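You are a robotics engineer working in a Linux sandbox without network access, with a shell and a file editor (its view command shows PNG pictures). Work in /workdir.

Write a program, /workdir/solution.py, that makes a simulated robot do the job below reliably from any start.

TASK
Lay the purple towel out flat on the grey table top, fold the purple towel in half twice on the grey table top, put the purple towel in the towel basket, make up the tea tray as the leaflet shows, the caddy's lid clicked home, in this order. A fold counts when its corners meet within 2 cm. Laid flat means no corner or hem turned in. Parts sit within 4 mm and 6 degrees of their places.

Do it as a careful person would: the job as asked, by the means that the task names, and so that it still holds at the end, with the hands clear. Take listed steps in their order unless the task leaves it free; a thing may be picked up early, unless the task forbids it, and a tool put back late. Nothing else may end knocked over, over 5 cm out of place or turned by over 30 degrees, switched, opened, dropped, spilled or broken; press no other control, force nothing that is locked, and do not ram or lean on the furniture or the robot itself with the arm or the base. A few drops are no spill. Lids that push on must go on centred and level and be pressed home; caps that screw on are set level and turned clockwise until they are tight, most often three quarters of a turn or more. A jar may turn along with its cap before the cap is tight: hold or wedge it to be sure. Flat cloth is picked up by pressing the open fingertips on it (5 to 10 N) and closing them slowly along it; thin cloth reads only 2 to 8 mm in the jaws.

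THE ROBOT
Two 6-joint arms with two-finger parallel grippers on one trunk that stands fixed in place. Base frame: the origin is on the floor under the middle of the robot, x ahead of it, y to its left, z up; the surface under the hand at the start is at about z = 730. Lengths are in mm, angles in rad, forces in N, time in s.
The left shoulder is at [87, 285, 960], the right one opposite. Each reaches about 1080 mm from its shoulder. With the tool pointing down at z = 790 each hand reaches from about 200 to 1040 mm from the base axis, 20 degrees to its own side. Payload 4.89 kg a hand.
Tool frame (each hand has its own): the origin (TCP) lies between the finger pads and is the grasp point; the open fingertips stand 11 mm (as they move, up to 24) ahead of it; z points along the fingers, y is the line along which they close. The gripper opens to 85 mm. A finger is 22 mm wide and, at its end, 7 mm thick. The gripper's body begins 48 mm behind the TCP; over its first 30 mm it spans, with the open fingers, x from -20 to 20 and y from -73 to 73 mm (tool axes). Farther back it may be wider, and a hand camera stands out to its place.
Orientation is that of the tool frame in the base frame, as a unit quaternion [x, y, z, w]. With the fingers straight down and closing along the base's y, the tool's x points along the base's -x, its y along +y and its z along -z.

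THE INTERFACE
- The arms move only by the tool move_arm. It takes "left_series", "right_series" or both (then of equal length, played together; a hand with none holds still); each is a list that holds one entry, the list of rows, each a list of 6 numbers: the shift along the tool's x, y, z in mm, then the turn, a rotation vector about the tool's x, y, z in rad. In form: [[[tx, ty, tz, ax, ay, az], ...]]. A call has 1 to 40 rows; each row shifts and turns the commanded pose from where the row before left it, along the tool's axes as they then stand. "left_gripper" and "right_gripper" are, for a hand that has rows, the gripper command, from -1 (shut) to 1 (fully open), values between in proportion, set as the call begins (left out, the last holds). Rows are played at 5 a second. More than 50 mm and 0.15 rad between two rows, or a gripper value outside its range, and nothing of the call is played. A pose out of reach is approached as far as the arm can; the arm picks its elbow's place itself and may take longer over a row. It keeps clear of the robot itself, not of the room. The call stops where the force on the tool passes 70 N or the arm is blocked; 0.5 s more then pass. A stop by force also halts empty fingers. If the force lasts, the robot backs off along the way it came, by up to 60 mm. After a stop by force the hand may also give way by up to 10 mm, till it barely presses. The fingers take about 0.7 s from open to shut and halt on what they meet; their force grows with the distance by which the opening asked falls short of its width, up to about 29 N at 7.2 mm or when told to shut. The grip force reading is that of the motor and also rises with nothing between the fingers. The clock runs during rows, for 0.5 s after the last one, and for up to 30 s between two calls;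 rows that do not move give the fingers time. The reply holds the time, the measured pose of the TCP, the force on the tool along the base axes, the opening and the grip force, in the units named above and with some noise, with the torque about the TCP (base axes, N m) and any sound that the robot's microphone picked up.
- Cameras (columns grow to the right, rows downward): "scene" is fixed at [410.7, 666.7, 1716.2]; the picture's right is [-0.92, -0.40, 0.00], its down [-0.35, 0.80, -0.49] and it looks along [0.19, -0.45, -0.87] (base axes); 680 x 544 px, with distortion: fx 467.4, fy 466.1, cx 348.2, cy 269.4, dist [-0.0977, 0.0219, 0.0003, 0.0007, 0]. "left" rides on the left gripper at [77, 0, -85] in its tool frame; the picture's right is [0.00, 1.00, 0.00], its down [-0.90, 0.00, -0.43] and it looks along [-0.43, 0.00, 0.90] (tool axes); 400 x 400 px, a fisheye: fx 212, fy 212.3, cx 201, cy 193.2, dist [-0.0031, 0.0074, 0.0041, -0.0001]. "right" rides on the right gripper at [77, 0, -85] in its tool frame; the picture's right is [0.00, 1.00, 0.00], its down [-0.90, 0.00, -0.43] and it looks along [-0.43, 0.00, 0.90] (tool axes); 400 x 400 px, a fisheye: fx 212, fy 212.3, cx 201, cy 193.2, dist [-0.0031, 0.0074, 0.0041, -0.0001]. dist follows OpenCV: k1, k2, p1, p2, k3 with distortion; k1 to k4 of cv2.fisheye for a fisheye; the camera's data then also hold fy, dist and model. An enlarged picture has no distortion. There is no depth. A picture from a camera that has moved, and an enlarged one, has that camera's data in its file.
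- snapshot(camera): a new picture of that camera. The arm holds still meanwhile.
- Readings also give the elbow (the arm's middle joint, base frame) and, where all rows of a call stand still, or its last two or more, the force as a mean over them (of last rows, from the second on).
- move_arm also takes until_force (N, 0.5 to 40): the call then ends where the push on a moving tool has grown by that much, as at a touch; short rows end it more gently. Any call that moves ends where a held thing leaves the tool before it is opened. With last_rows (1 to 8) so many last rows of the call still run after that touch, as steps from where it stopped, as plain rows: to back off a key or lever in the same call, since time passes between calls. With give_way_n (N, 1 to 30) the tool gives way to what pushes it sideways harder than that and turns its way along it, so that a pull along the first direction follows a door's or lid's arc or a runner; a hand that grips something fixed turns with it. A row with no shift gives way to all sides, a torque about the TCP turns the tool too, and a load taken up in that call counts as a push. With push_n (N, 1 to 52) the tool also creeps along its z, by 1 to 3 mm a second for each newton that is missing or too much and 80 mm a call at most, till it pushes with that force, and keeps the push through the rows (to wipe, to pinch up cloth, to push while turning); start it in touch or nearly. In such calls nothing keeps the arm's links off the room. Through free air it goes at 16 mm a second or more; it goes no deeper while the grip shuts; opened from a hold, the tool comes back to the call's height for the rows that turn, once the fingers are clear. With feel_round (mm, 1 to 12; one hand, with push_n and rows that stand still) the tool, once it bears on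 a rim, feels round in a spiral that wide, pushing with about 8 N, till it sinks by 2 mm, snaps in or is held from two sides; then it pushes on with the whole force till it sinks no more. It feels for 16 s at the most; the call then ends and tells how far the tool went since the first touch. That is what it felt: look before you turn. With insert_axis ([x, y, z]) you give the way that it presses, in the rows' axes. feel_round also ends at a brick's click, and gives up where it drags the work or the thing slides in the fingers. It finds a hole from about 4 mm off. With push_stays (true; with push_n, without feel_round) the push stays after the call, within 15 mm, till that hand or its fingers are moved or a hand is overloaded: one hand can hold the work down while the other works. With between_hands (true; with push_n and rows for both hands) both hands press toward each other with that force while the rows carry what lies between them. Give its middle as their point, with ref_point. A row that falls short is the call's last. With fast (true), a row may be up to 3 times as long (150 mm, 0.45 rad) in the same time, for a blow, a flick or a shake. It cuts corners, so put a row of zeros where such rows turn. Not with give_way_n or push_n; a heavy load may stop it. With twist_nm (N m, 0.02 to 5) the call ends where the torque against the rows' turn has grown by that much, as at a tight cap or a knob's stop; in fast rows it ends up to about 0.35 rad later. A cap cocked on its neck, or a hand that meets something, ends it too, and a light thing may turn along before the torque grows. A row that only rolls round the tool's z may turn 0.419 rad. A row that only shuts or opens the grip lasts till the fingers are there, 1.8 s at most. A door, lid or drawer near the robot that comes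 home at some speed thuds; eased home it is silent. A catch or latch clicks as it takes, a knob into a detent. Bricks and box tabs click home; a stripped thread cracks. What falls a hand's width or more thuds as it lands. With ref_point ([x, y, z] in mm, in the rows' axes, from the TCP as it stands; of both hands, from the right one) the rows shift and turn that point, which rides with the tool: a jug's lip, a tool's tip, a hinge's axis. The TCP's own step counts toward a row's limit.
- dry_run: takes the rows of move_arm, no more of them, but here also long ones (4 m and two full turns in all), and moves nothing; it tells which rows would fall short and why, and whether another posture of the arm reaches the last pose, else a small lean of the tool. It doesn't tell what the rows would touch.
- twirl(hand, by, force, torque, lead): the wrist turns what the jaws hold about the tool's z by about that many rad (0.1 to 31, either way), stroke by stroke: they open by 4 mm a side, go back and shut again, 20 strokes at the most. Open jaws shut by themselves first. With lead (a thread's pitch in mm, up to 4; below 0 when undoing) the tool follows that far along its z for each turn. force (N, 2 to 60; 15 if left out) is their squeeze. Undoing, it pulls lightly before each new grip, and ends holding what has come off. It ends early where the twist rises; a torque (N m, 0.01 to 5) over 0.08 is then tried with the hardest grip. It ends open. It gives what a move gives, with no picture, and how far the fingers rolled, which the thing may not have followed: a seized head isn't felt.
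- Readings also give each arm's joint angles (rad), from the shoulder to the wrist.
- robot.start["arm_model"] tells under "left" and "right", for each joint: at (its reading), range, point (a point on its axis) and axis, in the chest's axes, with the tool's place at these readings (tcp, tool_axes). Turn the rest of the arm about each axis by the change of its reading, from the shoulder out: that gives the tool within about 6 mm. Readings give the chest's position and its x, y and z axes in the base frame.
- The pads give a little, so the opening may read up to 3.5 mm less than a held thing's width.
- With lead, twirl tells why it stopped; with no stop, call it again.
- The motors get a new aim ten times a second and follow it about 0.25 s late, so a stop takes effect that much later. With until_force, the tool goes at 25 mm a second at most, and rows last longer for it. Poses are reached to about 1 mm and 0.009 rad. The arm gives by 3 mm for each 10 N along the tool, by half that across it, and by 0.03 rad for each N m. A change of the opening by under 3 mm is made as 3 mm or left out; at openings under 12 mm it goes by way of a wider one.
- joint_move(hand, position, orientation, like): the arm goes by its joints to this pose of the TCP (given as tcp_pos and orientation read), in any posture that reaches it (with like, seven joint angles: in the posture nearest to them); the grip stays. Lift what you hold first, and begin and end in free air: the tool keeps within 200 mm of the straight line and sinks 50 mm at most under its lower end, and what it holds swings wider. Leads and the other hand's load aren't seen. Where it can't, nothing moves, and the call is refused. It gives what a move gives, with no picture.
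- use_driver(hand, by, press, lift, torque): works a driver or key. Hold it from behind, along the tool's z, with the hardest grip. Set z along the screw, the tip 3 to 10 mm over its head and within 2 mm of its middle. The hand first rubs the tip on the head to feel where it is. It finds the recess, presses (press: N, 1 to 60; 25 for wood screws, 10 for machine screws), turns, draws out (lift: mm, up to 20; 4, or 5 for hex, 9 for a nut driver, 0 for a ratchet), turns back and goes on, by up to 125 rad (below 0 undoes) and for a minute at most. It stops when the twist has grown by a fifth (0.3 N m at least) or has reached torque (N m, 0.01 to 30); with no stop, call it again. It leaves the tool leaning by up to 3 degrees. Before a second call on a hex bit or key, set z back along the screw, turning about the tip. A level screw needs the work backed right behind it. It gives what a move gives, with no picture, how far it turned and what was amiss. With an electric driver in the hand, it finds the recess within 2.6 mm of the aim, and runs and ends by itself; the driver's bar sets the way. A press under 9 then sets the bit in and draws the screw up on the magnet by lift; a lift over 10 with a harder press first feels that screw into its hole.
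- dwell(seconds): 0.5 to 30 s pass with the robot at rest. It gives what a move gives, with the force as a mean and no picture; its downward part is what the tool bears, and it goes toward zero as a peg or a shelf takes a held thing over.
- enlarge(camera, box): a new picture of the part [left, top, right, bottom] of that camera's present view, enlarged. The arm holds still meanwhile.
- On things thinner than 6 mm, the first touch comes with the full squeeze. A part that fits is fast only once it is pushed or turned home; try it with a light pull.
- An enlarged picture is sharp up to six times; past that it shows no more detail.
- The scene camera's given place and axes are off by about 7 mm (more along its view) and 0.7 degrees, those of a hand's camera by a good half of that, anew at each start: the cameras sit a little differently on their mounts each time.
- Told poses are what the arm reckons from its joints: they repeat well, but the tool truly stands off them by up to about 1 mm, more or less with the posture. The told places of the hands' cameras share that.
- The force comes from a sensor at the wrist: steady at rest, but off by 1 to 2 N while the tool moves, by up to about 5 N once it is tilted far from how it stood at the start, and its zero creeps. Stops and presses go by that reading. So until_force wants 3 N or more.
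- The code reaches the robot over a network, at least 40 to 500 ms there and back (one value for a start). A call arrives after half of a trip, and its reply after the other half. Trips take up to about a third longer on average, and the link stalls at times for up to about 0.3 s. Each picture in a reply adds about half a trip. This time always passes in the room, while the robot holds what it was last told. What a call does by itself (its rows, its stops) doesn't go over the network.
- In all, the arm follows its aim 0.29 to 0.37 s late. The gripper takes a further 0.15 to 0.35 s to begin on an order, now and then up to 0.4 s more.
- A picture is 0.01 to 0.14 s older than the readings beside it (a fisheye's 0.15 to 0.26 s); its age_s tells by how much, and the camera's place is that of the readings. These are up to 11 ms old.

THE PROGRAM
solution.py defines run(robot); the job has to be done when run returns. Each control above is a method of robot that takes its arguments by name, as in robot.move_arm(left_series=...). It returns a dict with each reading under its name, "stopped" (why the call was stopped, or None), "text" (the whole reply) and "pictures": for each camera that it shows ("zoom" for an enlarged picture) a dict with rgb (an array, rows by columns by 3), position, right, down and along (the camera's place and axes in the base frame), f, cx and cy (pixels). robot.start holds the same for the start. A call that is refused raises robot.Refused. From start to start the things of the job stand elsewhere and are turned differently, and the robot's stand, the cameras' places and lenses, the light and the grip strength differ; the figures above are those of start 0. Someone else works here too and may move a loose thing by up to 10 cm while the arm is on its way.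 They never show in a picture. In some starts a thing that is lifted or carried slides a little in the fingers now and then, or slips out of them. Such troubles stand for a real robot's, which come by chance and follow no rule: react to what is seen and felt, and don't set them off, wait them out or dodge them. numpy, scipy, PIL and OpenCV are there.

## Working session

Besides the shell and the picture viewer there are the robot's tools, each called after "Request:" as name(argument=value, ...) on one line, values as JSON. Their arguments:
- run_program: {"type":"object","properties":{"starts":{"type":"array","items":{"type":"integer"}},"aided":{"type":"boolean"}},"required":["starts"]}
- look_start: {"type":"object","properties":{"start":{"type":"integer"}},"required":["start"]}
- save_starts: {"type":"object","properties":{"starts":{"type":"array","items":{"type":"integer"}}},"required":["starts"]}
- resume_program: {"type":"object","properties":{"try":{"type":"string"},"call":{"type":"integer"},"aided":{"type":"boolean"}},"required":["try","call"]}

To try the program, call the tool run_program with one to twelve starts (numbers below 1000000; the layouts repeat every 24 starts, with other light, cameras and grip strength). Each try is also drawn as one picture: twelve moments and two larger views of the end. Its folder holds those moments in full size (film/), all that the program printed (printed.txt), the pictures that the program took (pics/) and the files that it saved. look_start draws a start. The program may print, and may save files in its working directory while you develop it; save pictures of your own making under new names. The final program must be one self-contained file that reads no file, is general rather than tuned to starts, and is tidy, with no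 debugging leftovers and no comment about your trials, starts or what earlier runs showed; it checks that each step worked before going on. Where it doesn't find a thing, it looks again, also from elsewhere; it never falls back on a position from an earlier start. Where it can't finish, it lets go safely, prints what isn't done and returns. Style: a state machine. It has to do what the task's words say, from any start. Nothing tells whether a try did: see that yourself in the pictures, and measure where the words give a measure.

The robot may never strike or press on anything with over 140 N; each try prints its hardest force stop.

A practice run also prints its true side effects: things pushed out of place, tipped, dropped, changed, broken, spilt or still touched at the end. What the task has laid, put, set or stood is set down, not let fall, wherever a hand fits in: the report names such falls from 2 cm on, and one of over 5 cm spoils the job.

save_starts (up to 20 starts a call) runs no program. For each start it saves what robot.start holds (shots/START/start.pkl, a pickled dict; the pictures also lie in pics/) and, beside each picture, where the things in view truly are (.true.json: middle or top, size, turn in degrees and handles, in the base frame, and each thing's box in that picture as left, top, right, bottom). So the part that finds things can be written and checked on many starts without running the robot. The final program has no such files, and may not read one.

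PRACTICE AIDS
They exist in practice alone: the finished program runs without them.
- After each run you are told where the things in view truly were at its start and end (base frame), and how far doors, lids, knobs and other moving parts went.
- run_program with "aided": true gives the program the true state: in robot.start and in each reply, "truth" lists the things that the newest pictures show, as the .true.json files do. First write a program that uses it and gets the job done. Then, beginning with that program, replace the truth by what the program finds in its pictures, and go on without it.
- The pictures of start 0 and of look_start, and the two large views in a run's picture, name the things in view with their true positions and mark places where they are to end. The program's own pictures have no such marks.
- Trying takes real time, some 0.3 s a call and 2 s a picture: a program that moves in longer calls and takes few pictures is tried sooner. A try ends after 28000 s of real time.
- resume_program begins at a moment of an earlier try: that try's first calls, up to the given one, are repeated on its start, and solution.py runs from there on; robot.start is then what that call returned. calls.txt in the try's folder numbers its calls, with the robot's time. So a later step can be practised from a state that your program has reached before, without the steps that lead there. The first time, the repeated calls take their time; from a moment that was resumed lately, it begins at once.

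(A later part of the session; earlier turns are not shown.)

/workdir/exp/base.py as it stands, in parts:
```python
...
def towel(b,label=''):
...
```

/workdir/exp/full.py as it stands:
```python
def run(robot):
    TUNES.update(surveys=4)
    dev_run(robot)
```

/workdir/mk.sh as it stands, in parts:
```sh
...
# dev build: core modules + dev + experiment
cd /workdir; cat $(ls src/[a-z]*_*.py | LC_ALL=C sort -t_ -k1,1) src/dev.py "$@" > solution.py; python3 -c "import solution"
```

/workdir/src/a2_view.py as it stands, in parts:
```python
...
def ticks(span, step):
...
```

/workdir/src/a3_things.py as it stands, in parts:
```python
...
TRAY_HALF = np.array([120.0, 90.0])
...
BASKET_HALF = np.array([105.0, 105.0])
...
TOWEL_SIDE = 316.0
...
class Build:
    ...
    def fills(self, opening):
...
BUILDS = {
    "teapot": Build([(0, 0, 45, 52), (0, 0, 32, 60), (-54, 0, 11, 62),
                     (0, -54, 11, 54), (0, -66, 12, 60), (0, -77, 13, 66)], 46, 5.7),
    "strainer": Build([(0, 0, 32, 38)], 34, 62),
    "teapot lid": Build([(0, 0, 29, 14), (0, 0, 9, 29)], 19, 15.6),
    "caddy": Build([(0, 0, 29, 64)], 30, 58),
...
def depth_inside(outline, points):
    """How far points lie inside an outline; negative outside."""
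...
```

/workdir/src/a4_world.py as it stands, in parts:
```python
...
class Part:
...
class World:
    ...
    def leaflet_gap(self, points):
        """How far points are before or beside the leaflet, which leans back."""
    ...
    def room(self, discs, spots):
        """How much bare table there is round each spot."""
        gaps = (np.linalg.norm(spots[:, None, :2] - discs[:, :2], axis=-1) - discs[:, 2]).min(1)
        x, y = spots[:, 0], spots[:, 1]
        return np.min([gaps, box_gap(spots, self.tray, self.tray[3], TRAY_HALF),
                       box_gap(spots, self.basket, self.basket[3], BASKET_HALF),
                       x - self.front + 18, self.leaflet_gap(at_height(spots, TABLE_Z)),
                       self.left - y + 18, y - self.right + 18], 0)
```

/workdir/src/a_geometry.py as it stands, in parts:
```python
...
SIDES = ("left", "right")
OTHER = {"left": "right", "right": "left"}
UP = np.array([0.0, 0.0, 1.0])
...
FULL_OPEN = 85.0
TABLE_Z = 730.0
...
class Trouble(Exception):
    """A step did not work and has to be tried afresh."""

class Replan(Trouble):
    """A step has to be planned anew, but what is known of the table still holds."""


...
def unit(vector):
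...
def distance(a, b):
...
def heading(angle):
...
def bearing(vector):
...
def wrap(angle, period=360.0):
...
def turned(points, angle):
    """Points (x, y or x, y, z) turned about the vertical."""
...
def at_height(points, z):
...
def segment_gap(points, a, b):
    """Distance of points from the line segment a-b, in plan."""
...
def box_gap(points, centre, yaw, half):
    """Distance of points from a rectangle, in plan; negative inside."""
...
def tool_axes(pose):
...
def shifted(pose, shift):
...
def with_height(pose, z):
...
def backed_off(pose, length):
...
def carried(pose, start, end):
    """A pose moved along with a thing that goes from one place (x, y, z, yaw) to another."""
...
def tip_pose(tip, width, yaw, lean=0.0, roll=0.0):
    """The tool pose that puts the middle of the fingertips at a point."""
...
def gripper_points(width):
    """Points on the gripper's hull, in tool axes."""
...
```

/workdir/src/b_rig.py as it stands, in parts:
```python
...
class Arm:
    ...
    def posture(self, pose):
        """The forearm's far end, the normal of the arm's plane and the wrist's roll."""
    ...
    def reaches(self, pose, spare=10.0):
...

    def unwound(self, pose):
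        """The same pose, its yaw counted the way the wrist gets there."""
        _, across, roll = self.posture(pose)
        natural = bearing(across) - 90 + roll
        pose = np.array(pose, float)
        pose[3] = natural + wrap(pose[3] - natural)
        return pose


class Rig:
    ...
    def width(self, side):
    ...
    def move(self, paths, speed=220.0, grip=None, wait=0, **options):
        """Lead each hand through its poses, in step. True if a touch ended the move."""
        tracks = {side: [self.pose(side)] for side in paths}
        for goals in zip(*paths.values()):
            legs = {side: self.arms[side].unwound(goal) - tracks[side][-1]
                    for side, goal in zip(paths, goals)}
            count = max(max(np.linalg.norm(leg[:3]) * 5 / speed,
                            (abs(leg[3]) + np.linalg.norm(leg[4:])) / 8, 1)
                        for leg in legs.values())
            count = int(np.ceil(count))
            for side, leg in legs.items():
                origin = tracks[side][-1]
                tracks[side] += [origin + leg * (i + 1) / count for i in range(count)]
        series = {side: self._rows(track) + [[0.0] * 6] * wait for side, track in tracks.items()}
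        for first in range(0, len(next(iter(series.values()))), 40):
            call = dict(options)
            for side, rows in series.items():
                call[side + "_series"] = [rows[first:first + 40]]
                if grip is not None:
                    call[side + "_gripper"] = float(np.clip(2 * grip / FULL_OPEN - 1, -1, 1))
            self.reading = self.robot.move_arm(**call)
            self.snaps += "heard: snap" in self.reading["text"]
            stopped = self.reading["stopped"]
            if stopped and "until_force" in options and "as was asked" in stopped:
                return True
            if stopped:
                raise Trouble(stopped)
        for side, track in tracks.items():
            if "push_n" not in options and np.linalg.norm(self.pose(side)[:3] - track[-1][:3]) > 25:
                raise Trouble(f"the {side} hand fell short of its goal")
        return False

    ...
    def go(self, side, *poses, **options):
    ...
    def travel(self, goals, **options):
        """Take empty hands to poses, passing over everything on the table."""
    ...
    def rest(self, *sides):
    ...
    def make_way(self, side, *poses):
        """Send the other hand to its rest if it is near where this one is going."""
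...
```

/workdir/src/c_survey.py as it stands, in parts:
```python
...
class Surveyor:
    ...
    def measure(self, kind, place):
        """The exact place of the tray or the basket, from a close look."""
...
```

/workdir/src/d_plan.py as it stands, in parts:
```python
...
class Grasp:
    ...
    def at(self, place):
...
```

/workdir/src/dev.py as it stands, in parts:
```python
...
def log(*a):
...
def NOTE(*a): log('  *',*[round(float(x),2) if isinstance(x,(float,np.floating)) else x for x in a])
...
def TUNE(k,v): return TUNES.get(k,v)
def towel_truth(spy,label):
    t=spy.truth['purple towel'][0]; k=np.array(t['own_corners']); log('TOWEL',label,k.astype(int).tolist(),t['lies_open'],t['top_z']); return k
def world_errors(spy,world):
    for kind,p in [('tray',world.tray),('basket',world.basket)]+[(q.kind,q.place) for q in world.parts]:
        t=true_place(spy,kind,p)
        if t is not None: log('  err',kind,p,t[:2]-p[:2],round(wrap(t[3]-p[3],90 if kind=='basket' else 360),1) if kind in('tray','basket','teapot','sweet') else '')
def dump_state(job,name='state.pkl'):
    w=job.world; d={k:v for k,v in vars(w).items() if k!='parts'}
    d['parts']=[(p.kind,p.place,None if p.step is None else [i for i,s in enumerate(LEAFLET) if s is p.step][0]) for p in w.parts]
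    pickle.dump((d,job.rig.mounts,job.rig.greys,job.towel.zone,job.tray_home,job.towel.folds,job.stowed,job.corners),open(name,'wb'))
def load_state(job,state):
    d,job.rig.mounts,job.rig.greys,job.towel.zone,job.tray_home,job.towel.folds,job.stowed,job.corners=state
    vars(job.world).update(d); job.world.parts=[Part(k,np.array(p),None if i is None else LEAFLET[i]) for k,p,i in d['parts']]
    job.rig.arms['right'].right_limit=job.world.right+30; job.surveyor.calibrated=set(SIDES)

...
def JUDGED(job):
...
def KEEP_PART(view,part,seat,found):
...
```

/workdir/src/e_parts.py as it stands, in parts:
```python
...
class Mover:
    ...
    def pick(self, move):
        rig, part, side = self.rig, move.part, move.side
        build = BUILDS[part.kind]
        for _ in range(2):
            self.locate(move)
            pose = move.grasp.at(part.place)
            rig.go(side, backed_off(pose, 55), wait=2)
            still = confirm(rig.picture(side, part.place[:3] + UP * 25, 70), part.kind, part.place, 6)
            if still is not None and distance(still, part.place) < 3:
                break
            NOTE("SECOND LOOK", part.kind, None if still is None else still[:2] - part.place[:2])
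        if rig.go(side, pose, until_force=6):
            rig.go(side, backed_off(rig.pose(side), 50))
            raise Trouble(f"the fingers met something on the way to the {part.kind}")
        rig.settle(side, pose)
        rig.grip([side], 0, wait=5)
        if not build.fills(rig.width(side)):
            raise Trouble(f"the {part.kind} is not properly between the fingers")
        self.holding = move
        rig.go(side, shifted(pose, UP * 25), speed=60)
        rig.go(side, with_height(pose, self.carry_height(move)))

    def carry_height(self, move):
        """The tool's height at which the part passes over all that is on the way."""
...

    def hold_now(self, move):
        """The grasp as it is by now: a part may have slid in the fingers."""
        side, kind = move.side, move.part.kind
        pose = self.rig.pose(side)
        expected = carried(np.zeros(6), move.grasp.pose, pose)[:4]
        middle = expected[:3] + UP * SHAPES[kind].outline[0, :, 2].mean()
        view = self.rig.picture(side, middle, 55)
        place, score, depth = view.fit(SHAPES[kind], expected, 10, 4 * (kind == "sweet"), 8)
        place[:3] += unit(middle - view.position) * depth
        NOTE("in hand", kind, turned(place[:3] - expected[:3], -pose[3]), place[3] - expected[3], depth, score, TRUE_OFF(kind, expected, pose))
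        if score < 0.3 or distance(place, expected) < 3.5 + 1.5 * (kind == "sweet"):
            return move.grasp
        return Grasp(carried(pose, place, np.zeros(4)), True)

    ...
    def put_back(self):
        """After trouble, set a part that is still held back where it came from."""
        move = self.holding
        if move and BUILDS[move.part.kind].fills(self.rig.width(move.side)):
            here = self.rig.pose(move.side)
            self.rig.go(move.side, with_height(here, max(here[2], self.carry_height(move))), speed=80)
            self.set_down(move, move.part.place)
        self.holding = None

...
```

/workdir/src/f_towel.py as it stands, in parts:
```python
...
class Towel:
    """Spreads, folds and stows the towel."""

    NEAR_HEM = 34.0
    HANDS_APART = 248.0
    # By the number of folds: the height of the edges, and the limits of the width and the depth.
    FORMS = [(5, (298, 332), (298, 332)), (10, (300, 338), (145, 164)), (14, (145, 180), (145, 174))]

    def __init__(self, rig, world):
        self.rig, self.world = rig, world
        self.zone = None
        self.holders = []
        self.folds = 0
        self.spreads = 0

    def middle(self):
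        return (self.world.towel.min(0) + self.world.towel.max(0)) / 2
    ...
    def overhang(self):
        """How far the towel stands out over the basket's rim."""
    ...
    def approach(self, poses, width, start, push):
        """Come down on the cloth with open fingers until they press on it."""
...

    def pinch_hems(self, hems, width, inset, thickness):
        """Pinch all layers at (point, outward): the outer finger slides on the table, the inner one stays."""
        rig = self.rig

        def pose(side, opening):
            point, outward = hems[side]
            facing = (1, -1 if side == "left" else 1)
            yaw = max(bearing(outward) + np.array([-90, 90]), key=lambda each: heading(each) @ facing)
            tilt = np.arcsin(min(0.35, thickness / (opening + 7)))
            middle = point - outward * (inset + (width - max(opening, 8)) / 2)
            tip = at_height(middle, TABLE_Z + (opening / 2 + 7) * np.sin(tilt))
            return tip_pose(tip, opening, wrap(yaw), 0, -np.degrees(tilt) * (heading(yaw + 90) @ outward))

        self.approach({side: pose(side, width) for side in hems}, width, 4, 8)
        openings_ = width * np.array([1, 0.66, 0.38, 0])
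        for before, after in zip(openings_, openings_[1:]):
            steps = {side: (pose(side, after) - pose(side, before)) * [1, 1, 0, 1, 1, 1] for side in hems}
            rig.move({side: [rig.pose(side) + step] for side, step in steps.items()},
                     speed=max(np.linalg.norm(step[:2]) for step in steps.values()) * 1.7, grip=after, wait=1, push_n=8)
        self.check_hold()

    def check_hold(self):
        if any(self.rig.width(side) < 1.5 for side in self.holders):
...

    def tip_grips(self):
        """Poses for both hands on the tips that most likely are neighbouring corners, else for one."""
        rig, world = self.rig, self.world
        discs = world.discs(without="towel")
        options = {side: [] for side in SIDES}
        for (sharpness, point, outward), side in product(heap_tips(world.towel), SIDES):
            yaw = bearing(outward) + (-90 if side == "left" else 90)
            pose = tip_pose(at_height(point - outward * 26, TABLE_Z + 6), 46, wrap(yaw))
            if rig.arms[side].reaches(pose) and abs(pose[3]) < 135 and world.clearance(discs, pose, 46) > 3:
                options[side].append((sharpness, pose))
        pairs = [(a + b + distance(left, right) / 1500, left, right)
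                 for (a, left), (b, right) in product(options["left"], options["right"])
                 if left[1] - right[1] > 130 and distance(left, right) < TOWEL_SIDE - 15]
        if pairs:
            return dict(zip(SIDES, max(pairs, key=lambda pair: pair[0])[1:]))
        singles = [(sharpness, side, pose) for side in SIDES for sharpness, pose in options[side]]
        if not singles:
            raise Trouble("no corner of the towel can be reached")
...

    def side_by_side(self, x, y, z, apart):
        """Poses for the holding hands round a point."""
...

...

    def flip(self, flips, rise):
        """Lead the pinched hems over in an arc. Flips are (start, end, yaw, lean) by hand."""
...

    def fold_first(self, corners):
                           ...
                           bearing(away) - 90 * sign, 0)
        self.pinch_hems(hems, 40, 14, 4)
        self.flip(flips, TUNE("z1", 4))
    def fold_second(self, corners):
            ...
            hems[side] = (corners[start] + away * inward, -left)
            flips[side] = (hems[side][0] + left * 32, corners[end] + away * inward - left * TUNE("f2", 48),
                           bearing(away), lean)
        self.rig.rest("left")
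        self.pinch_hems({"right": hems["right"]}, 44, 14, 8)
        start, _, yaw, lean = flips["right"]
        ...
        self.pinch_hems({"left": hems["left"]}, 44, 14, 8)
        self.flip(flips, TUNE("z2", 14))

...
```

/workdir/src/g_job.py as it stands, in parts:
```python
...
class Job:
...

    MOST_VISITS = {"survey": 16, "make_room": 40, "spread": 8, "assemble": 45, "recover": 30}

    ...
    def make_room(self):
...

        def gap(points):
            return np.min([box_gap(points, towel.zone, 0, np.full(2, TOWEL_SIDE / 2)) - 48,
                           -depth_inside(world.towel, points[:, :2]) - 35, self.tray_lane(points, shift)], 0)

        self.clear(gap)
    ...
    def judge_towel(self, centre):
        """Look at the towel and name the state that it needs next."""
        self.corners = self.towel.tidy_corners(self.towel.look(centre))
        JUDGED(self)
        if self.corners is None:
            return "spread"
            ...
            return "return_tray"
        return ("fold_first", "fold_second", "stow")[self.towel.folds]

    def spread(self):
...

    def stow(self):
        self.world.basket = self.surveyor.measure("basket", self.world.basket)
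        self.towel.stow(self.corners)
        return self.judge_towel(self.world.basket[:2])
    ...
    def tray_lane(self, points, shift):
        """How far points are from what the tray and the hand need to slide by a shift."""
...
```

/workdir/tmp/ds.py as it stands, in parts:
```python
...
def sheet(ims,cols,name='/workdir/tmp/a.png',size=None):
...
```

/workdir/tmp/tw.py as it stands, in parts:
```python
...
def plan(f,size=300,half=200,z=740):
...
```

```bash
cd /workdir && for s in 48 55 50 51 53 56 64 52; do echo "## $s"; awk '/=== spread/{n++} n==1' runs/040_start$s/log.txt | sed -n '1,/TOWEL/p' | grep -E "push_n|until|TOWEL" | tail -n 7 | cut -c1-150; done; cat tmp/tw.py
```

```text
## 48
   #149 340.2 l [739.9, 211.2, 757.3, -28.2, 0.1, 0.1] F[-1.5, -1.6, 7.5] w9.1 g1.9 j-22 {'push_n': 7}  
   #149 340.2 r [633.8, 12.4, 759.5, -35.4, 0.1, 0.1] F[2.2, -0.2, 7.9] w10.1 g2.9 j62 {'push_n': 7}  
   #150 342.5 l [739.9, 211.3, 757.2, -28.4, 0.3, -0.1] F[-1.5, -1.7, 7.4] w5.3 g16.6 j-22 {'push_n': 7}  
   #150 342.5 r [633.5, 12.5, 759.6, -35.3, 0.3, 0.1] F[1.4, 0.4, 6.7] w6.5 g15.6 j62 {'push_n': 7}  
   #153 349.2 l [645.2, 235.7, 1120.5, -0.1, -0.5, -0.3] F[-0.3, -3.1, -0.7] w5.3 g16.5 j5 {'until_force': 5}  
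   #153 349.2 r [645.4, -10.4, 1120.8, 0.2, 0.0, 0.2] F[0.1, 3.3, -0.7] w6.0 g15.7 j24 {'until_force': 5}  
TOWEL folds 0 ok spread 441 [[465, 360, 733], [457, 42, 733], [764, 36, 733], [775, 345, 735]] 0.99 741.0
## 55
   #175 399.4 l [830.5, 63.0, 757.1, -36.0, 0.1, -0.1] F[-0.8, -1.9, 7.6] w11.5 g0.9 j-20 {'push_n': 7}  
   #175 399.4 r [708.4, -111.1, 759.5, -35.2, -0.1, 0.3] F[2.2, 0.9, 7.3] w11.5 g3.8 j50 {'push_n': 7}  
   #176 402.1 l [830.7, 63.1, 757.0, -36.1, 0.2, 0.1] F[-1.3, 0.5, 7.9] w4.3 g33.5 j-20 {'push_n': 7}  
   #176 402.1 r [708.2, -111.1, 759.5, -35.3, 0.0, 0.3] F[1.0, -0.2, 7.1] w4.3 g34.2 j50 {'push_n': 7}  
   #179 408.6 l [729.0, 99.2, 1119.6, 0.1, -0.1, -0.3] F[0.1, -2.9, -0.3] w4.3 g33.5 j15 {'until_force': 5}  
   #179 408.6 r [728.2, -146.9, 1120.2, 0.1, -0.1, 0.2] F[0.6, 1.4, -0.1] w4.3 g34.3 j11 {'until_force': 5}  
TOWEL folds 0 ok spread 443 [[562, 42, 733], [563, -275, 733], [876, -271, 733], [873, 39, 735]] 0.99 741.0
## 50
   #121 261.4 l [750.8, 64.4, 758.5, -27.7, 0.2, -0.5] F[-0.8, -1.7, 7.3] w12.0 g3.3 j-11 {'push_n': 7}  
   #121 261.4 r [652.5, -134.2, 759.2, -42.6, 0.2, 0.4] F[-0.1, 2.7, 7.4] w12.4 g3.3 j57 {'push_n': 7}  
   #122 267.5 l [751.2, 64.5, 758.8, -27.8, 0.1, 0.0] F[0.0, -1.1, 7.4] w6.4 g16.3 j-10 {'push_n': 7}  
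   #122 267.5 r [652.5, -134.1, 759.0, -42.6, 0.2, 0.1] F[-0.8, 0.8, 8.0] w7.6 g15.4 j57 {'push_n': 7}  
   #125 273.6 l [661.4, 88.0, 1119.8, -0.2, -0.2, -0.3] F[0.0, -2.0, -1.2] w6.0 g15.5 j17 {'until_force': 5}  
   #125 273.6 r [661.9, -158.3, 1120.4, 0.0, 0.1, 0.0] F[-0.1, 3.4, -0.9] w6.4 g11.9 j12 {'until_force': 5}  
TOWEL folds 0 ok spread 437 [[460, 65, 733], [456, -253, 733], [757, -255, 740], [768, 48, 740]] 0.96 749.0
## 51
   #171 375.8 l [835.1, 154.6, 757.1, -37.2, 0.0, -0.1] F[0.1, -2.0, 7.5] w11.9 g1.2 j-28 {'push_n': 7}  
   #171 375.8 r [724.8, -30.1, 760.1, -36.0, -0.3, 0.5] F[1.0, 1.6, 8.0] w11.9 g5.1 j56 {'push_n': 7}  
   #172 382.0 l [835.4, 155.2, 757.1, -37.3, 0.3, -0.1] F[-0.2, -1.4, 6.9] w5.9 g12.0 j-28 {'push_n': 7}  
   #172 382.0 r [724.1, -30.4, 760.4, -36.0, -0.3, 0.4] F[1.5, 1.7, 6.7] w7.6 g17.7 j56 {'push_n': 7}  
   #175 389.2 l [739.0, 184.3, 1119.8, 0.0, -0.1, -0.5] F[-1.1, -4.9, 0.2] w4.9 g34.1 j8 {'until_force': 5}  
   #175 389.2 r [739.9, -60.4, 1120.4, 0.3, -0.1, 0.1] F[0.6, 5.2, 0.5] w6.8 g15.7 j17 {'until_force': 5}  
TOWEL folds 0 ok spread 439 [[572, 220, 733], [566, -96, 733], [868, -99, 745], [885, 205, 736]] 0.98 745.0
## 53
   #144 319.0 l [786.3, 206.8, 757.2, -35.6, 0.4, 0.1] F[-0.9, -2.6, 6.0] w10.8 g1.4 j-30 {'push_n': 7}  
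   #144 319.0 r [675.2, 20.5, 760.0, -36.4, -0.0, 0.5] F[1.1, 0.0, 7.7] w12.4 g3.3 j62 {'push_n': 7}  
   #145 325.3 l [786.3, 206.7, 757.1, -35.7, 0.1, -0.3] F[-1.9, -2.0, 6.9] w4.4 g38.6 j-30 {'push_n': 7}  
   #145 325.3 r [675.2, 19.7, 760.4, -36.4, 0.1, 0.1] F[-0.3, 0.8, 7.4] w6.0 g13.3 j62 {'push_n': 7}  
   #148 332.9 l [689.6, 231.3, 1120.3, -0.1, 0.2, -0.1] F[-1.0, -4.3, 0.0] w4.4 g38.8 j5 {'until_force': 5} stopped in row 1 (right hand): the force o
   #148 332.9 r [690.5, -5.3, 1120.8, 0.0, 0.2, 0.3] F[0.4, 3.5, -0.2] w4.4 g38.7 j23 {'until_force': 5} stopped in row 1 (right hand): the force on t
TOWEL folds 0 ok spread 438 [[517, 344, 733], [510, 25, 733], [809, 18, 745], [828, 321, 735]] 0.97 750.0
## 56
   #121 259.4 l [838.1, 108.0, 756.3, -31.3, -0.3, -0.2] F[-1.5, 1.0, 7.9] w25.2 g0.2 j-19 {'push_n': 7}  
   #121 259.4 r [724.8, -78.7, 759.3, -22.3, 0.4, -0.0] F[1.1, 1.8, 7.6] w24.5 g1.6 j39 {'push_n': 7}  
   #122 261.3 l [837.9, 107.7, 756.8, -31.5, 0.3, -0.0] F[0.1, -0.9, 6.9] w11.9 g3.9 j-19 {'push_n': 7}  
   #122 261.3 r [724.8, -79.4, 759.8, -22.3, 0.2, 0.2] F[0.7, 0.9, 7.8] w12.9 g3.1 j39 {'push_n': 7}  
   #123 267.4 l [837.8, 108.0, 757.4, -31.5, -0.1, 0.2] F[-1.0, 1.0, 7.6] w3.8 g4.3 j-19 {'push_n': 7}  
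   #123 267.4 r [724.8, -79.5, 760.1, -22.1, 0.1, 0.1] F[0.1, 0.6, 6.8] w7.3 g23.6 j39 {'push_n': 7}  
TOWEL folds 0 BAD spread 286 [[638, 66, 733], [681, -40, 733], [702, -118, 742], [859, 121, 734]] 0.36 788.0
## 64
   #156 322.6 l [837.8, 155.7, 757.3, -32.6, 0.5, -0.2] F[-1.2, -2.7, 6.6] w11.2 g0.8 j-23 {'push_n': 7}  
   #156 322.6 r [725.6, -29.3, 759.6, -32.6, -0.0, 0.5] F[0.6, 0.5, 7.5] w12.5 g4.1 j53 {'push_n': 7}  
   #157 328.8 l [837.8, 155.5, 757.3, -32.6, 0.3, -0.4] F[-0.7, -2.3, 6.8] w4.3 g39.6 j-23 {'push_n': 7}  
   #157 328.8 r [725.6, -29.6, 759.3, -32.6, -0.1, 0.3] F[0.7, 1.1, 7.1] w7.1 g16.0 j53 {'push_n': 7}  
   #160 335.6 l [740.6, 183.0, 1119.4, 0.1, 0.1, -0.0] F[-0.1, -4.1, -0.8] w4.3 g38.7 j8 {'until_force': 5} stopped in row 1 (right hand): the force o
   #160 335.6 r [741.7, -56.7, 1120.6, -0.1, 0.2, 0.3] F[0.2, 3.6, 0.1] w6.9 g13.8 j18 {'until_force': 5} stopped in row 1 (right hand): the force on 
TOWEL folds 0 ok spread 432 [[563, 218, 733], [566, -99, 733], [857, -94, 758], [875, 203, 735]] 0.96 758.0
## 52
   #307 744.2 l [825.6, 120.7, 758.2, -26.7, 0.5, -0.6] F[-0.8, -3.6, 7.6] w12.5 g2.9 j-15 {'push_n': 7}  
   #307 744.2 r [719.6, -73.9, 759.3, -35.4, 0.2, 0.4] F[2.7, 2.4, 7.1] w12.0 g3.5 j53 {'push_n': 7}  
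   #308 750.4 l [825.2, 120.5, 758.4, -26.8, 0.5, -0.5] F[-0.6, -3.8, 6.7] w6.7 g8.8 j-15 {'push_n': 7}  
   #308 750.4 r [719.9, -73.8, 759.3, -35.4, 0.2, 0.1] F[1.2, 2.5, 7.0] w6.7 g13.1 j53 {'push_n': 7}  
   #311 756.6 l [731.2, 137.4, 1120.7, -0.3, -0.1, -0.3] F[0.4, -4.6, -1.0] w4.3 g26.7 j12 {'until_force': 5} stopped in row 1 (left hand): the force 
   #311 756.6 r [731.7, -91.1, 1120.2, 0.1, -0.2, 0.3] F[1.0, 3.3, -0.4] w6.5 g11.9 j16 {'until_force': 5} stopped in row 1 (left hand): the force on 
TOWEL folds 0 ok spread 434 [[582, 158, 763], [560, -149, 733], [865, -151, 733], [871, 153, 734]] 0.93 763.0
from ds import *
from solution import *
def plan(f,size=300,half=200,z=740):
    d=load(f); v=View(d['picture']); v.position,v.axes=d['position'],d['axes']; o=d['outline']; c=(o.min(0)+o.max(0))/2
    a=np.linspace(half,-half,size); P=at_height(np.stack(np.meshgrid(a,a,indexing='ij'),-1)+c,float(z))
    return np.clip(v.sample(v.rgb,P)*150/np.exp(d['grey'][1]),0,255).astype(np.uint8)
if __name__=='__main__':
    first,size=int(sys.argv[1]),int(sys.argv[2]); rs=sys.argv[3:]; out=[]; n=max(len(glob.glob(r+'/towel*.pkl')) for r in rs); idx=range(first,n+1)
    for r in rs:
        for i in idx:
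            f=f'{r}/towel{i}.pkl'; im=plan(f,size) if os.path.exists(f) else np.zeros((size,size,3),np.uint8)
            cv2.putText(im,r.split('start')[-1]+':'+str(i),(2,12),0,0.4,(0,0,0)); out.append(im)
    per=max(1,1500//(size*len(idx))); sheet(out,len(idx)*min(per,len(rs)))
```

```bash
cd /workdir && cat > tmp/heap.py <<'E'
from tw import *
out=[]
for s in (48,50,53,64,55,52):
    fs=sorted(glob.glob(f'/workdir/runs/040_start{s}/towel*.pkl'),key=lambda f:int(f.split('towel')[-1][:-4]))
    out.append(plan(fs[0],480,190))
sheet(out,3)
E
cd tmp && PYTHONPATH=/workdir:/workdir/tmp python3 heap.py; cat ds.py | head -30
```

```text
import sys,glob,pickle,os; sys.path.insert(0,'/workdir')
import numpy as np, cv2
np.set_printoptions(precision=1,suppress=True,linewidth=200)
RUNS=sorted(glob.glob('/workdir/runs/026_*')+glob.glob('/workdir/runs/027_*'))
def load(f):
    d=pickle.load(open(f,'rb')); d['picture']['rgb']=cv2.imdecode(d['png'],1); return d
def sheet(ims,cols,name='/workdir/tmp/a.png',size=None):
    ims=[cv2.resize(i,(size,size),interpolation=cv2.INTER_AREA) if size else i for i in ims]
    h=max(i.shape[0] for i in ims); w=max(i.shape[1] for i in ims)
    out=np.zeros((h*((len(ims)+cols-1)//cols),w*cols,3),np.uint8)
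    for k,i in enumerate(ims):
        if i.ndim==2: i=np.dstack([i]*3)
        out[k//cols*h:k//cols*h+i.shape[0],k%cols*w:k%cols*w+i.shape[1]]=i
    cv2.imwrite(name,out[...,::-1])Traceback (most recent call last):
  File "/workdir/tmp/heap.py", line 1, in <module>
    from tw import *
  File "/workdir/tmp/tw.py", line 1, in <module>
    from ds import *
  File "/workdir/tmp/ds.py", line 2, in <module>
    import numpy as np, cv2
ModuleNotFoundError: No module named 'cv2'
```

```bash
cd /workdir && echo $PYTHONPATH; python3 tmp/heap.py && ls -la tmp/a.png
```

```text
-rw-r--r-- 1 agent agent 1405475 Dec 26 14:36 tmp/a.png
```

View /workdir/tmp/a.png

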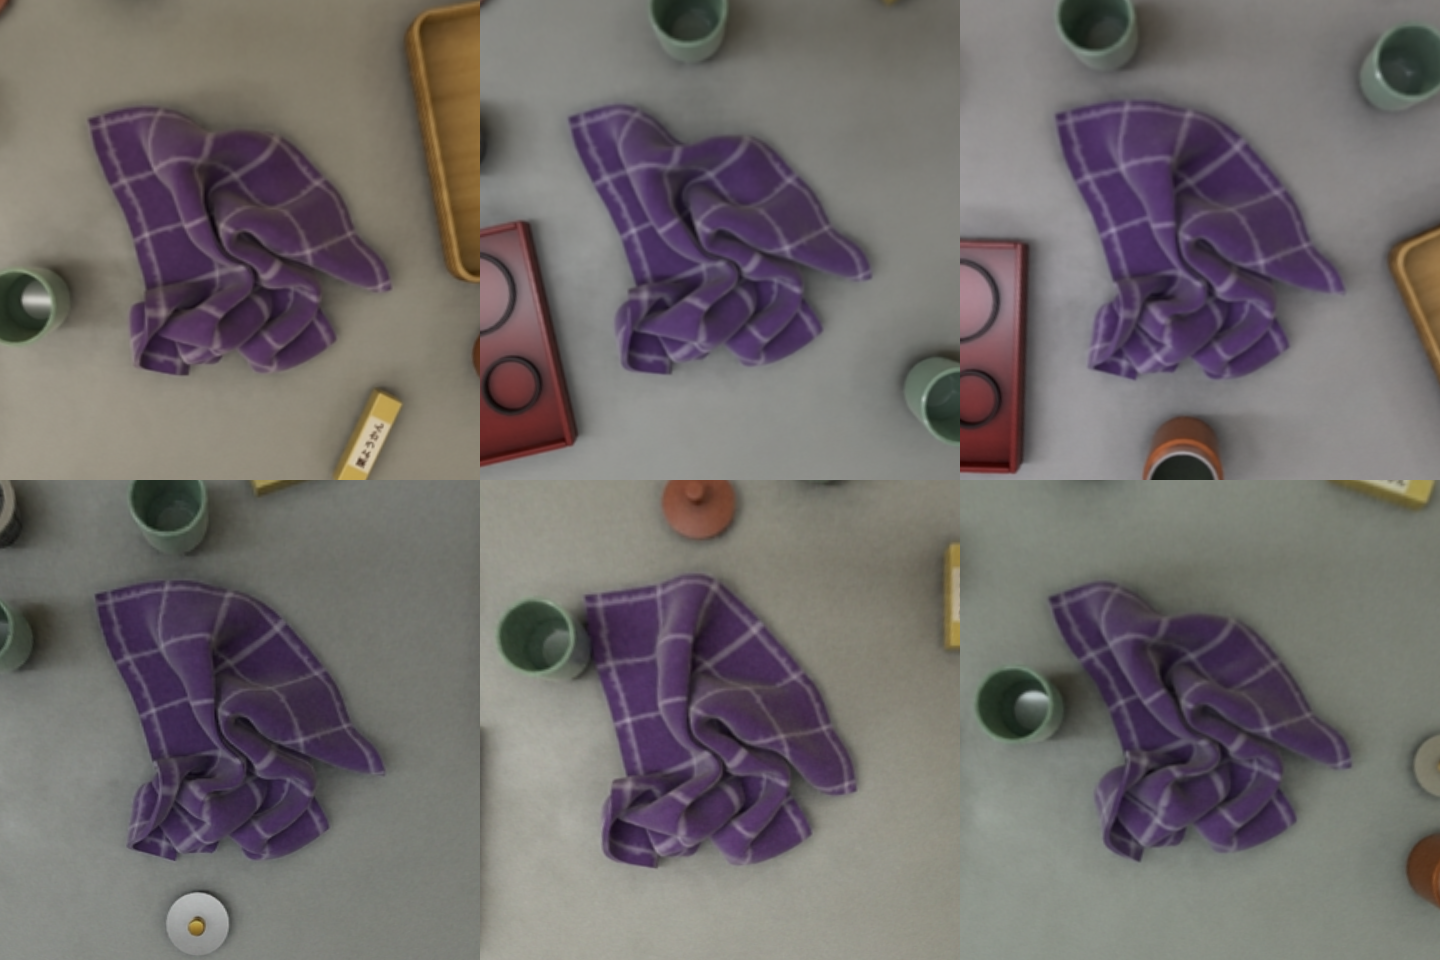

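```bash
cd /workdir && cp -r src bak/src_1440 && python3 - <<'E'
import re
def sub(path, old, new, count=1):
    s=open(path).read(); assert old in s, (path, old); open(path,'w').write(s.replace(old,new,count))

# ---- geometry
sub('src/a_geometry.py','''class Replan(Trouble):''','''class Slip(Trouble):
    """The hand felt something leave its fingers."""


class Replan(Trouble):''')

# ---- rig
sub('src/b_rig.py','''    def unwound(self, pose):''','''    def within(self, pose):
        """The pose, drawn in toward the shoulder as far as the arm is too short for it."""
        inward = at_height(unit(self.base[:2] - pose[:2]), 0.0)
        while np.linalg.norm(self.posture(pose)[0]) > self.span - 6 and distance(pose, self.base) > 400:
            pose = shifted(pose, inward * 3)
        return pose

    def unwound(self, pose):''')
sub('src/b_rig.py','''        """Lead each hand through its poses, in step. True if a touch ended the move."""
        tracks''','''        """Lead each hand through its poses, in step. True if a touch ended the move."""
        paths = {side: [self.arms[side].within(pose) for pose in poses] for side, poses in paths.items()}
        for _ in range(2):
            if self._play(paths, speed, grip, wait, options):
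                return True
            paths = {side: poses[-1:] for side, poses in paths.items()
                     if poses and np.linalg.norm(self.pose(side)[:3] - poses[-1][:3]) > 20}
            if not paths or "push_n" in options:
                return False
            NOTE("ASTRAY", {side: (self.pose(side), poses[-1]) for side, poses in paths.items()})
        raise Trouble(f"the {min(paths)} hand fell short of its goal")

    def _play(self, paths, speed, grip, wait, options):
        tracks''')
sub('src/b_rig.py','''                raise Trouble(stopped)
        for side, track in tracks.items():
            if "push_n" not in options and np.linalg.norm(self.pose(side)[:3] - track[-1][:3]) > 25:
                raise Trouble(f"the {side} hand fell short of its goal")
        return False''','''                raise (Slip if "left the tool" in stopped else Trouble)(stopped)
        return False''')

# ---- parts: low ways
s=open('src/e_parts.py').read()
a=s.index('        rig.go(side, with_height(pose, self.carry_height(move)))'); b=s.index('    def hold_now')
s=s[:a]+'''
    def passing_height(self, move, pose, discs):
        """The least height of the tool at which hand and part clear what is under a pose."""
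        place = carried(np.zeros(6), move.grasp.pose, pose)[:4]
        part = Part(move.part.kind, place).discs()
        part[:, 3] = place[2]
        hull = pose[:3] + gripper_points(BUILDS[move.part.kind].width) @ tool_axes(pose).T
        own = np.concatenate([part, np.insert(hull, 2, 0, axis=1)])
        apart = np.linalg.norm(own[:, None, :2] - discs[:, :2], axis=-1) - own[:, None, 2] - discs[:, 2]
        rises = (discs[:, 3] + 15 - own[:, None, 3])[apart < 20]
        return pose[2] + rises.max(initial=TABLE_Z + 20 - place[2])

    def way(self, move, goal):
        """A way for the held part to a pose, round what is on the table or closely over it."""
        world, arm = self.world, self.rig.arms[move.side]
        start, goal = self.rig.pose(move.side), arm.unwound(goal)
        discs, length = world.discs(without=move.part), distance(start, goal)
        aside = np.array([*turned(unit(goal[:2] - start[:2]), 90), 0, 0, 0, 0])
        ways = []
        for bulge in ticks(min(length / 2, 240), 60):
            shares = np.linspace(0, 1, int((length + abs(bulge) + abs(goal[3] - start[3])) / 25) + 2)
            poses = start + np.outer(shares, goal - start) + np.outer(np.sin(np.pi * shares) * bulge, aside)
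            heights = np.array([self.passing_height(move, pose, discs) for pose in poses])
            heights[-1] = max(heights[-1], goal[2])
            along = np.cumsum(np.linalg.norm(np.diff(poses[:, :2], axis=0, prepend=poses[:1, :2]), axis=1))
            poses[:, 2] = (heights - np.maximum(np.abs(along[:, None] - along) - 12, 0)).max(1)
            inside = poses[1:-1, :3]
            if not bulge or (all(map(arm.reaches, poses[1:-1])) and (world.border_gap(inside) > 90).all()):
                ways.append((np.maximum(poses[:, 2] - move.grasp.pose[2] - TABLE_Z - 15, 0).sum(), list(poses)))
        return min(ways, key=lambda way: way[0])[1]

    def above(self, move, place):
        """The pose in which the part hangs over a place."""
        pose = move.grasp.at(place)
        clear = self.passing_height(move, pose, self.world.discs(without=move.part))
        return with_height(pose, max(clear, pose[2] + 45, move.grasp.pose[2] + TABLE_Z + 60))

    def carry(self, move):
        """Bring the part to where the camera sees past it onto its target."""
        pose = self.above(move, move.target)
        aside = at_height(heading(pose[3]), 0.0)
        peek = next((each for each in (shifted(pose, aside * shift) for shift in (55, 30))
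                     if not pose[4] and self.rig.arms[move.side].reaches(each)), pose)
        way = self.way(move, peek)
        NOTE("way", [int(p[2] - move.grasp.pose[2] - TABLE_Z) for p in way])
        self.rig.make_way(move.side, *way)
        self.rig.go(move.side, *way, speed=190, wait=3)
        if not BUILDS[move.part.kind].fills(self.rig.width(move.side)):
            self.holding = None
            raise Slip(f"the {move.part.kind} has slipped out")

'''+s[b:]
s=s.replace('''            here = self.rig.pose(move.side)
            self.rig.go(move.side, with_height(here, max(here[2], self.carry_height(move))), speed=80)
''','''            self.rig.go(move.side, *self.way(move, self.above(move, move.part.place)), speed=120)
''')
s=s.replace('rig.go(side, shifted(pose, UP * 25), speed=60)','rig.go(side, shifted(pose, UP * 20), speed=60)')
open('src/e_parts.py','w').write(s)

sub('src/a4_world.py','''        x, y = spots[:, 0], spots[:, 1]
        return np.min([gaps, box_gap(spots, self.tray, self.tray[3], TRAY_HALF),
                       box_gap(spots, self.basket, self.basket[3], BASKET_HALF),
                       x - self.front + 18, self.leaflet_gap(at_height(spots, TABLE_Z)),
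                       self.left - y + 18, y - self.right + 18], 0)
''','''        return np.min([gaps, box_gap(spots, self.tray, self.tray[3], TRAY_HALF),
                       box_gap(spots, self.basket, self.basket[3], BASKET_HALF), self.border_gap(spots)], 0)

    def border_gap(self, points):
        """How far points are from the leaflet's foot and, generously, from the table's edges."""
        x, y = points[:, 0], points[:, 1]
        edges = np.min([x - self.front, self.left - y, y - self.right], 0)
        return np.minimum(edges + 18, self.leaflet_gap(at_height(points, TABLE_Z)))
''')

# ---- towel
s=open('src/f_towel.py').read()
s=s.replace('''        self.folds = 0
        self.spreads = 0
''','''        self.folds = 0
        self.spreads = 0
        self.last_held = []
''')
a=s.index('    def pinch_hems'); b=s.index('    def tip_grips')
s=s[:a]+'''    def pinch_hems(self, hems, width, inset, thickness, push=8):
        """Pinch all layers at (point, outward): the outer finger slides on the table, the inner one stays."""
        rig = self.rig

        def pose(side, opening):
            point, outward = hems[side]
            facing = (1, -1 if side == "left" else 1) if thickness < 10 else (0, -1)
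            yaw = max(bearing(outward) + np.array([-90, 90]), key=lambda each: heading(each) @ facing)
            tilt = np.arcsin(min(0.35 if thickness < 10 else 0.52, thickness / (opening + 7)))
            middle = point - outward * (inset - max(opening, 8) / 2)
            tip = at_height(middle, TABLE_Z + (opening / 2 + 7) * np.sin(tilt))
            return tip_pose(tip, opening, wrap(yaw), 0, -np.degrees(tilt) * (heading(yaw + 90) @ outward))

        self.approach({side: pose(side, width) for side in hems}, width, 4, push)
        openings_ = width * np.array([1, 0.66, 0.38, 0] if width < 50 else [1, 0.72, 0.5, 0.3, 0])
        for before, after in zip(openings_, openings_[1:]):
            steps = {side: (pose(side, after) - pose(side, before)) * [1, 1, 0, 1, 1, 1] for side in hems}
            rig.move({side: [rig.pose(side) + step] for side, step in steps.items()}, grip=after, wait=1,
                     speed=max(np.linalg.norm(step[:2]) for step in steps.values()) * 1.7, push_n=push)
        self.check_hold()

    def check_hold(self):
        if any(self.rig.width(side) < 1.5 for side in self.holders):
            raise Slip("the towel is not between the fingers")

    def lift_off(self, paths, **options):
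        """Take open fingers off the cloth, which can feel to the hand like a slip."""
        self.holders = []
        try:
            self.rig.move(paths, speed=120, **options)
        except Slip:
            self.rig.move(paths, speed=120, **options)

    def let_go(self, rise=80):
        poses = {side: self.rig.pose(side) for side in self.holders}
        self.last_held = [pose[:2] for pose in poses.values()]
        self.rig.grip(poses, max(30, *map(self.rig.width, poses)))
        self.lift_off({side: [shifted(pose, UP * rise)] for side, pose in poses.items()})

    def lay_down(self):
        """After trouble, put a towel that is still held on the folding place."""
        if not self.holders:
            return
        if max(self.rig.pose(side)[2] for side in self.holders) > 900:
            self.lay_out(self.HANDS_APART - 30)
        else:
            self.rig.move({side: [with_height(self.rig.pose(side), min(self.rig.pose(side)[2], TABLE_Z + 70))]
                           for side in self.holders}, speed=100)
            self.let_go()

'''+s[b:]
s=s.replace('''                options[side].append((sharpness, pose))''','''                stale = any(distance(point, held) < 90 for held in self.last_held)
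                options[side].append((sharpness - 0.3 * stale, pose))''')
a=s.index('    def side_by_side'); b=s.index('    def flip')
s=s[:a]+'''    def side_by_side(self, x, y, z, splay, apart):
        """Poses for the holding hands round a point, turned toward each other by the splay."""
        signs = (1, -1) if len(self.holders) == 2 else (0,)
        return {side: np.array([x, y + sign * apart / 2, z, -sign * splay, 0, 0])
                for side, sign in zip(self.holders, signs)}

    def lead(self, stations, apart, **options):
        poses = [self.side_by_side(*station, apart) for station in stations]
        return self.rig.move({side: [each[side] for each in poses] for side in self.holders}, **options)

    def spread(self):
        """Lift the towel by two corners and draw it onto the table over the front edge."""
        rig, grips = self.rig, self.tip_grips()
        self.folds, self.spreads = 0, self.spreads + 1
        rig.rest(*set(SIDES) - set(grips))
        if TUNE("hem", False):
            outs = {side: heading(pose[3] + (90 if side == "left" else -90)) for side, pose in grips.items()}
            self.pinch_hems({side: (pose[:2] + outs[side] * 26, outs[side]) for side, pose in grips.items()}, 46, 36, 5)
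            self.HANDS_APART = 268
        else:
            self.approach(grips, 46, 16, 7)
            for opening in (25, 12, 0):
                rig.grip(grips, opening, push_n=7)
            self.check_hold()
        rig.move({side: [shifted(rig.pose(side), UP * 40)] for side in grips}, speed=80)
        poses = list(grips.values())
        above = (*(np.mean(poses, 0)[:2] - [40, 0]), 1120 if len(grips) == 2 else 1230, 0)
        apart = min(distance(poses[0], poses[-1]), self.HANDS_APART)
        self.lead([above], apart, speed=140)
        if len(grips) == 2:
            taut = self.lead([above], self.HANDS_APART, until_force=5)
            apart = distance(rig.pose("left"), rig.pose("right")) - 10 * taut
        self.check_hold()
        self.lay_out(apart)

    def lay_out(self, apart):
        front, y = self.world.front, self.zone[1]
        high = max(self.rig.pose(side)[2] for side in self.holders)
        far = front + self.NEAR_HEM + 147 + self.HANDS_APART / 2
        splay = TUNE("splay", 0)
        self.lead([(front - 40, y, high, 0), (front - 40, y, 950, 0)], apart, speed=200, wait=2)
        self.lead([(front + 62, y, 860, 0), (front + 162, y, 800, splay / 2), (far, y, 775, splay), (far, y, 760, splay)],
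                  apart, speed=125)
        self.smooth_corners()
        self.let_go()

    def smooth_corners(self):
        """Open the fingers so that the inner ones hold the cloth down and the outer ones stroke the corners flat."""
        rig = self.rig
        options = {"push_n": TUNE("press", 6)} if TUNE("press", 6) else {}
        if options:
            rig.grip(self.holders, 0, wait=3, **options)
        for before, after in ((6, 22), (22, 46)):
            steps = {side: at_height(heading(rig.pose(side)[3] + (90 if side == "left" else -90)), 0.0) * (after - before) / 2
                     for side in self.holders}
            rig.move({side: [shifted(rig.pose(side), step)] for side, step in steps.items()},
                     grip=after, wait=1, speed=(after - before) * 0.85, **options)

'''+s[b:]
s=s.replace('def flip(self, flips, rise):','def flip(self, flips, rise, lift=80):').replace('''        self.check_hold()
        self.let_go()
        self.folds += 1''','''        self.check_hold()
        self.folds += 1
        self.let_go(lift)''')
s=s.replace('self.pinch_hems(hems, 40, 14, 4)','self.pinch_hems(hems, 40, 34, 4)').replace('}, 44, 14, 8)','}, 44, 36, 8)')
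s=s.replace('TUNE("f2", 48)','TUNE("f2", 44)')
a=s.index('        self.flip(flips, TUNE("z2", 14))')
s=s[:a]+'''        self.flip(flips, TUNE("z2", 14), 50)
        self.last_held = [corners[0]]
        # The right hand is under the left forearm and leaves sideways.
        self.rig.move({"left": [shifted(self.rig.pose("left"), UP * 70)],
                       "right": [shifted(self.rig.pose("right"), (0, -220, 10))]})

    def open_corner(self, corners):
        """The folded towel's corner at which its four corners meet, and the direction from there to its middle."""
        corner = min(corners, key=lambda each: distance(each, self.last_held[0]))
        return corner, unit(corners.mean(0) - corner)

    def turn_pad(self, corners):
        """Slide the folded towel round under open fingertips until its open corner points at the robot."""
        rig = self.rig
        corner, inward = self.open_corner(corners)
        turn, goal = wrap(self.PAD_BEARING - bearing(inward)), self.zone + [-10, -55]
        for side, half_turn in product(SIDES[::-1], (0, 180)):
            start = tip_pose(at_height(corners.mean(0), TABLE_Z + 5), 74, bearing(inward) + half_turn)
            way = np.linspace(start, [*goal, start[2], start[3] + turn, 0, 0], 4)
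            if all(map(rig.arms[side].reaches, way)):
                break
        else:
            raise Trouble("the folded towel cannot be reached")
        rig.make_way(side, *way)
        rig.travel({side: shifted(start, UP * 35)}, grip=74)
        rig.go(side, start, until_force=4)
        rig.go(side, *[with_height(pose, rig.pose(side)[2]) for pose in way[1:]], speed=50, push_n=6, wait=1)
        self.last_held = [goal - heading(self.PAD_BEARING) * distance(corner, start)]
        self.lift_off({side: [shifted(rig.pose(side), UP * 60)]}, grip=FULL_OPEN)
        return goal

    def landing(self):
        """The path on which the right hand lays the hanging towel along one of the basket's diagonals."""
        basket, arm = self.world.basket, self.rig.arms["right"]
        stations = ((160, 252), (160, 170), (125, 120), (80, 75), (40, 42), (0, 22))
        paths = []
        for direction in wrap(basket[3] + 45 + 90 * np.arange(4)):
            path = [tip_pose(at_height(basket[:2] + heading(direction) * (ahead - 68), TABLE_Z + height),
                             12, direction - 90, 0, 25) for ahead, height in stations]
            short = max(distance(pose, arm.within(pose)) for pose in path)
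            if short < 60 and all(arm.reaches(arm.within(pose), 0) for pose in path):
                paths.append((3 * short + abs(direction - self.PAD_BEARING), path))
        if not paths:
            raise Trouble("the basket cannot be reached")
        return min(paths, key=lambda path: path[0])[1]

    def stow(self, corners):
        """Lift the folded towel by its four corners and lay it into the basket."""
        rig, side, path = self.rig, "right", self.landing()
        corner, inward = self.open_corner(corners)
        rig.rest(OTHER[side])
        self.pinch_hems({side: (corner, -inward)}, 68, 50, 12, 16)
        if rig.width(side) < 5.5:
            NOTE("THIN", rig.width(side))
        rig.go(side, *[tip_pose(at_height(corner + inward * ahead, TABLE_Z + height), 12, bearing(inward) - 90, 0, roll)
                       for ahead, height, roll in ((53, 28, 30), (60, 68, 25), (80, 138, 25), (90, 248, 25))],
               speed=100, wait=3)
        self.check_hold()
        rig.go(side, path[0], speed=130, wait=3)
        self.check_hold()
        rig.go(side, *path[1:], speed=80, wait=1)
        self.last_held = [rig.pose(side)[:2]]
        rig.grip([side], 30)
        clear = backed_off(rig.pose(side), 55)
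        self.lift_off({side: [clear, shifted(clear, UP * 60)]})
'''
s=s.replace('''    HANDS_APART = 248.0
''','''    HANDS_APART = 248.0
    PAD_BEARING = 10.0
''')
open('src/f_towel.py','w').write(s)

# ---- job
sub('src/g_job.py','''        def gap(points):
            return np.min([box_gap(points, towel.zone, 0, np.full(2, TOWEL_SIDE / 2)) - 48,
                           -depth_inside(world.towel, points[:, :2]) - 35, self.tray_lane(points, shift)], 0)
''','''        hand = towel.landing()[-1]

        def gap(points):
            return np.min([box_gap(points, towel.zone, 0, np.full(2, TOWEL_SIDE / 2)) - 48,
                           -depth_inside(world.towel, points[:, :2]) - 35, self.tray_lane(points, shift),
                           segment_gap(points, hand, backed_off(hand, 150)) - 50], 0)
''')
sub('src/g_job.py','''        return ("fold_first", "fold_second", "stow")[self.towel.folds]
''','''        if self.towel.folds < 2:
            return ("fold_first", "fold_second")[self.towel.folds]
        inward = self.towel.open_corner(self.corners)[1]
        return "stow" if abs(bearing(inward) - Towel.PAD_BEARING) < 20 else "turn_pad"
''')
sub('src/g_job.py','''    def stow(self):
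        self.world.basket = self.surveyor.measure("basket", self.world.basket)
''','''    def turn_pad(self):
        return self.judge_towel(self.towel.turn_pad(self.corners))

    def stow(self):
        self.world.basket = self.surveyor.measure("basket", self.world.basket)
''')
sub('src/g_job.py','''        JUDGED(self)
''','''        if JUDGED(self):
            return "return_tray"
''')
sub('src/g_job.py','"spread": 8,','"spread": 10, "turn_pad": 6,')

s=open('src/dev.py').read()
s=s.replace("job.towel.folds,job.stowed,job.corners),open","job.towel.folds,job.stowed,job.corners,job.towel.last_held),open")
s=s.replace("job.towel.folds,job.stowed,job.corners=state","job.towel.folds,job.stowed,job.corners=state[:8]; job.towel.last_held=state[8] if len(state)>8 else []")
s=s.replace("k.astype(int).tolist(),t['lies_open'],t['top_z'])\ndef KEEP_PART","k.astype(int).tolist(),t['lies_open'],t['top_z'])\n    if job.corners is None and TUNE('skip',0) and (job.towel.spreads>=TUNE('skip',0) or job.towel.overhang()<40):\n        log('SKIP towel'); job.stowed=True; return True\ndef KEEP_PART")
open('src/dev.py','w').write(s)
E
grep -n "SKIP" src/dev.py; ./mk.sh exp/full.py; ls tmp/*.py
```

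```text
77:        log('SKIP towel'); job.stowed=True; return True
tmp/c1.py
tmp/ds.py
tmp/heap.py
tmp/l1.py
tmp/last8.py
tmp/ld.py
tmp/leaf.py
tmp/m.py
tmp/mont.py
tmp/p1.py
tmp/p2.py
tmp/p3.py
tmp/plan24.py
tmp/sh.py
tmp/state.py
tmp/tile.py
tmp/tray_meas.py
tmp/tw.py
tmp/v1.py
tmp/v2.py
tmp/v3.py
tmp/v4.py
tmp/v5.py
tmp/v6.py
tmp/v7.py
tmp/v8.py
tmp/v9.py
```

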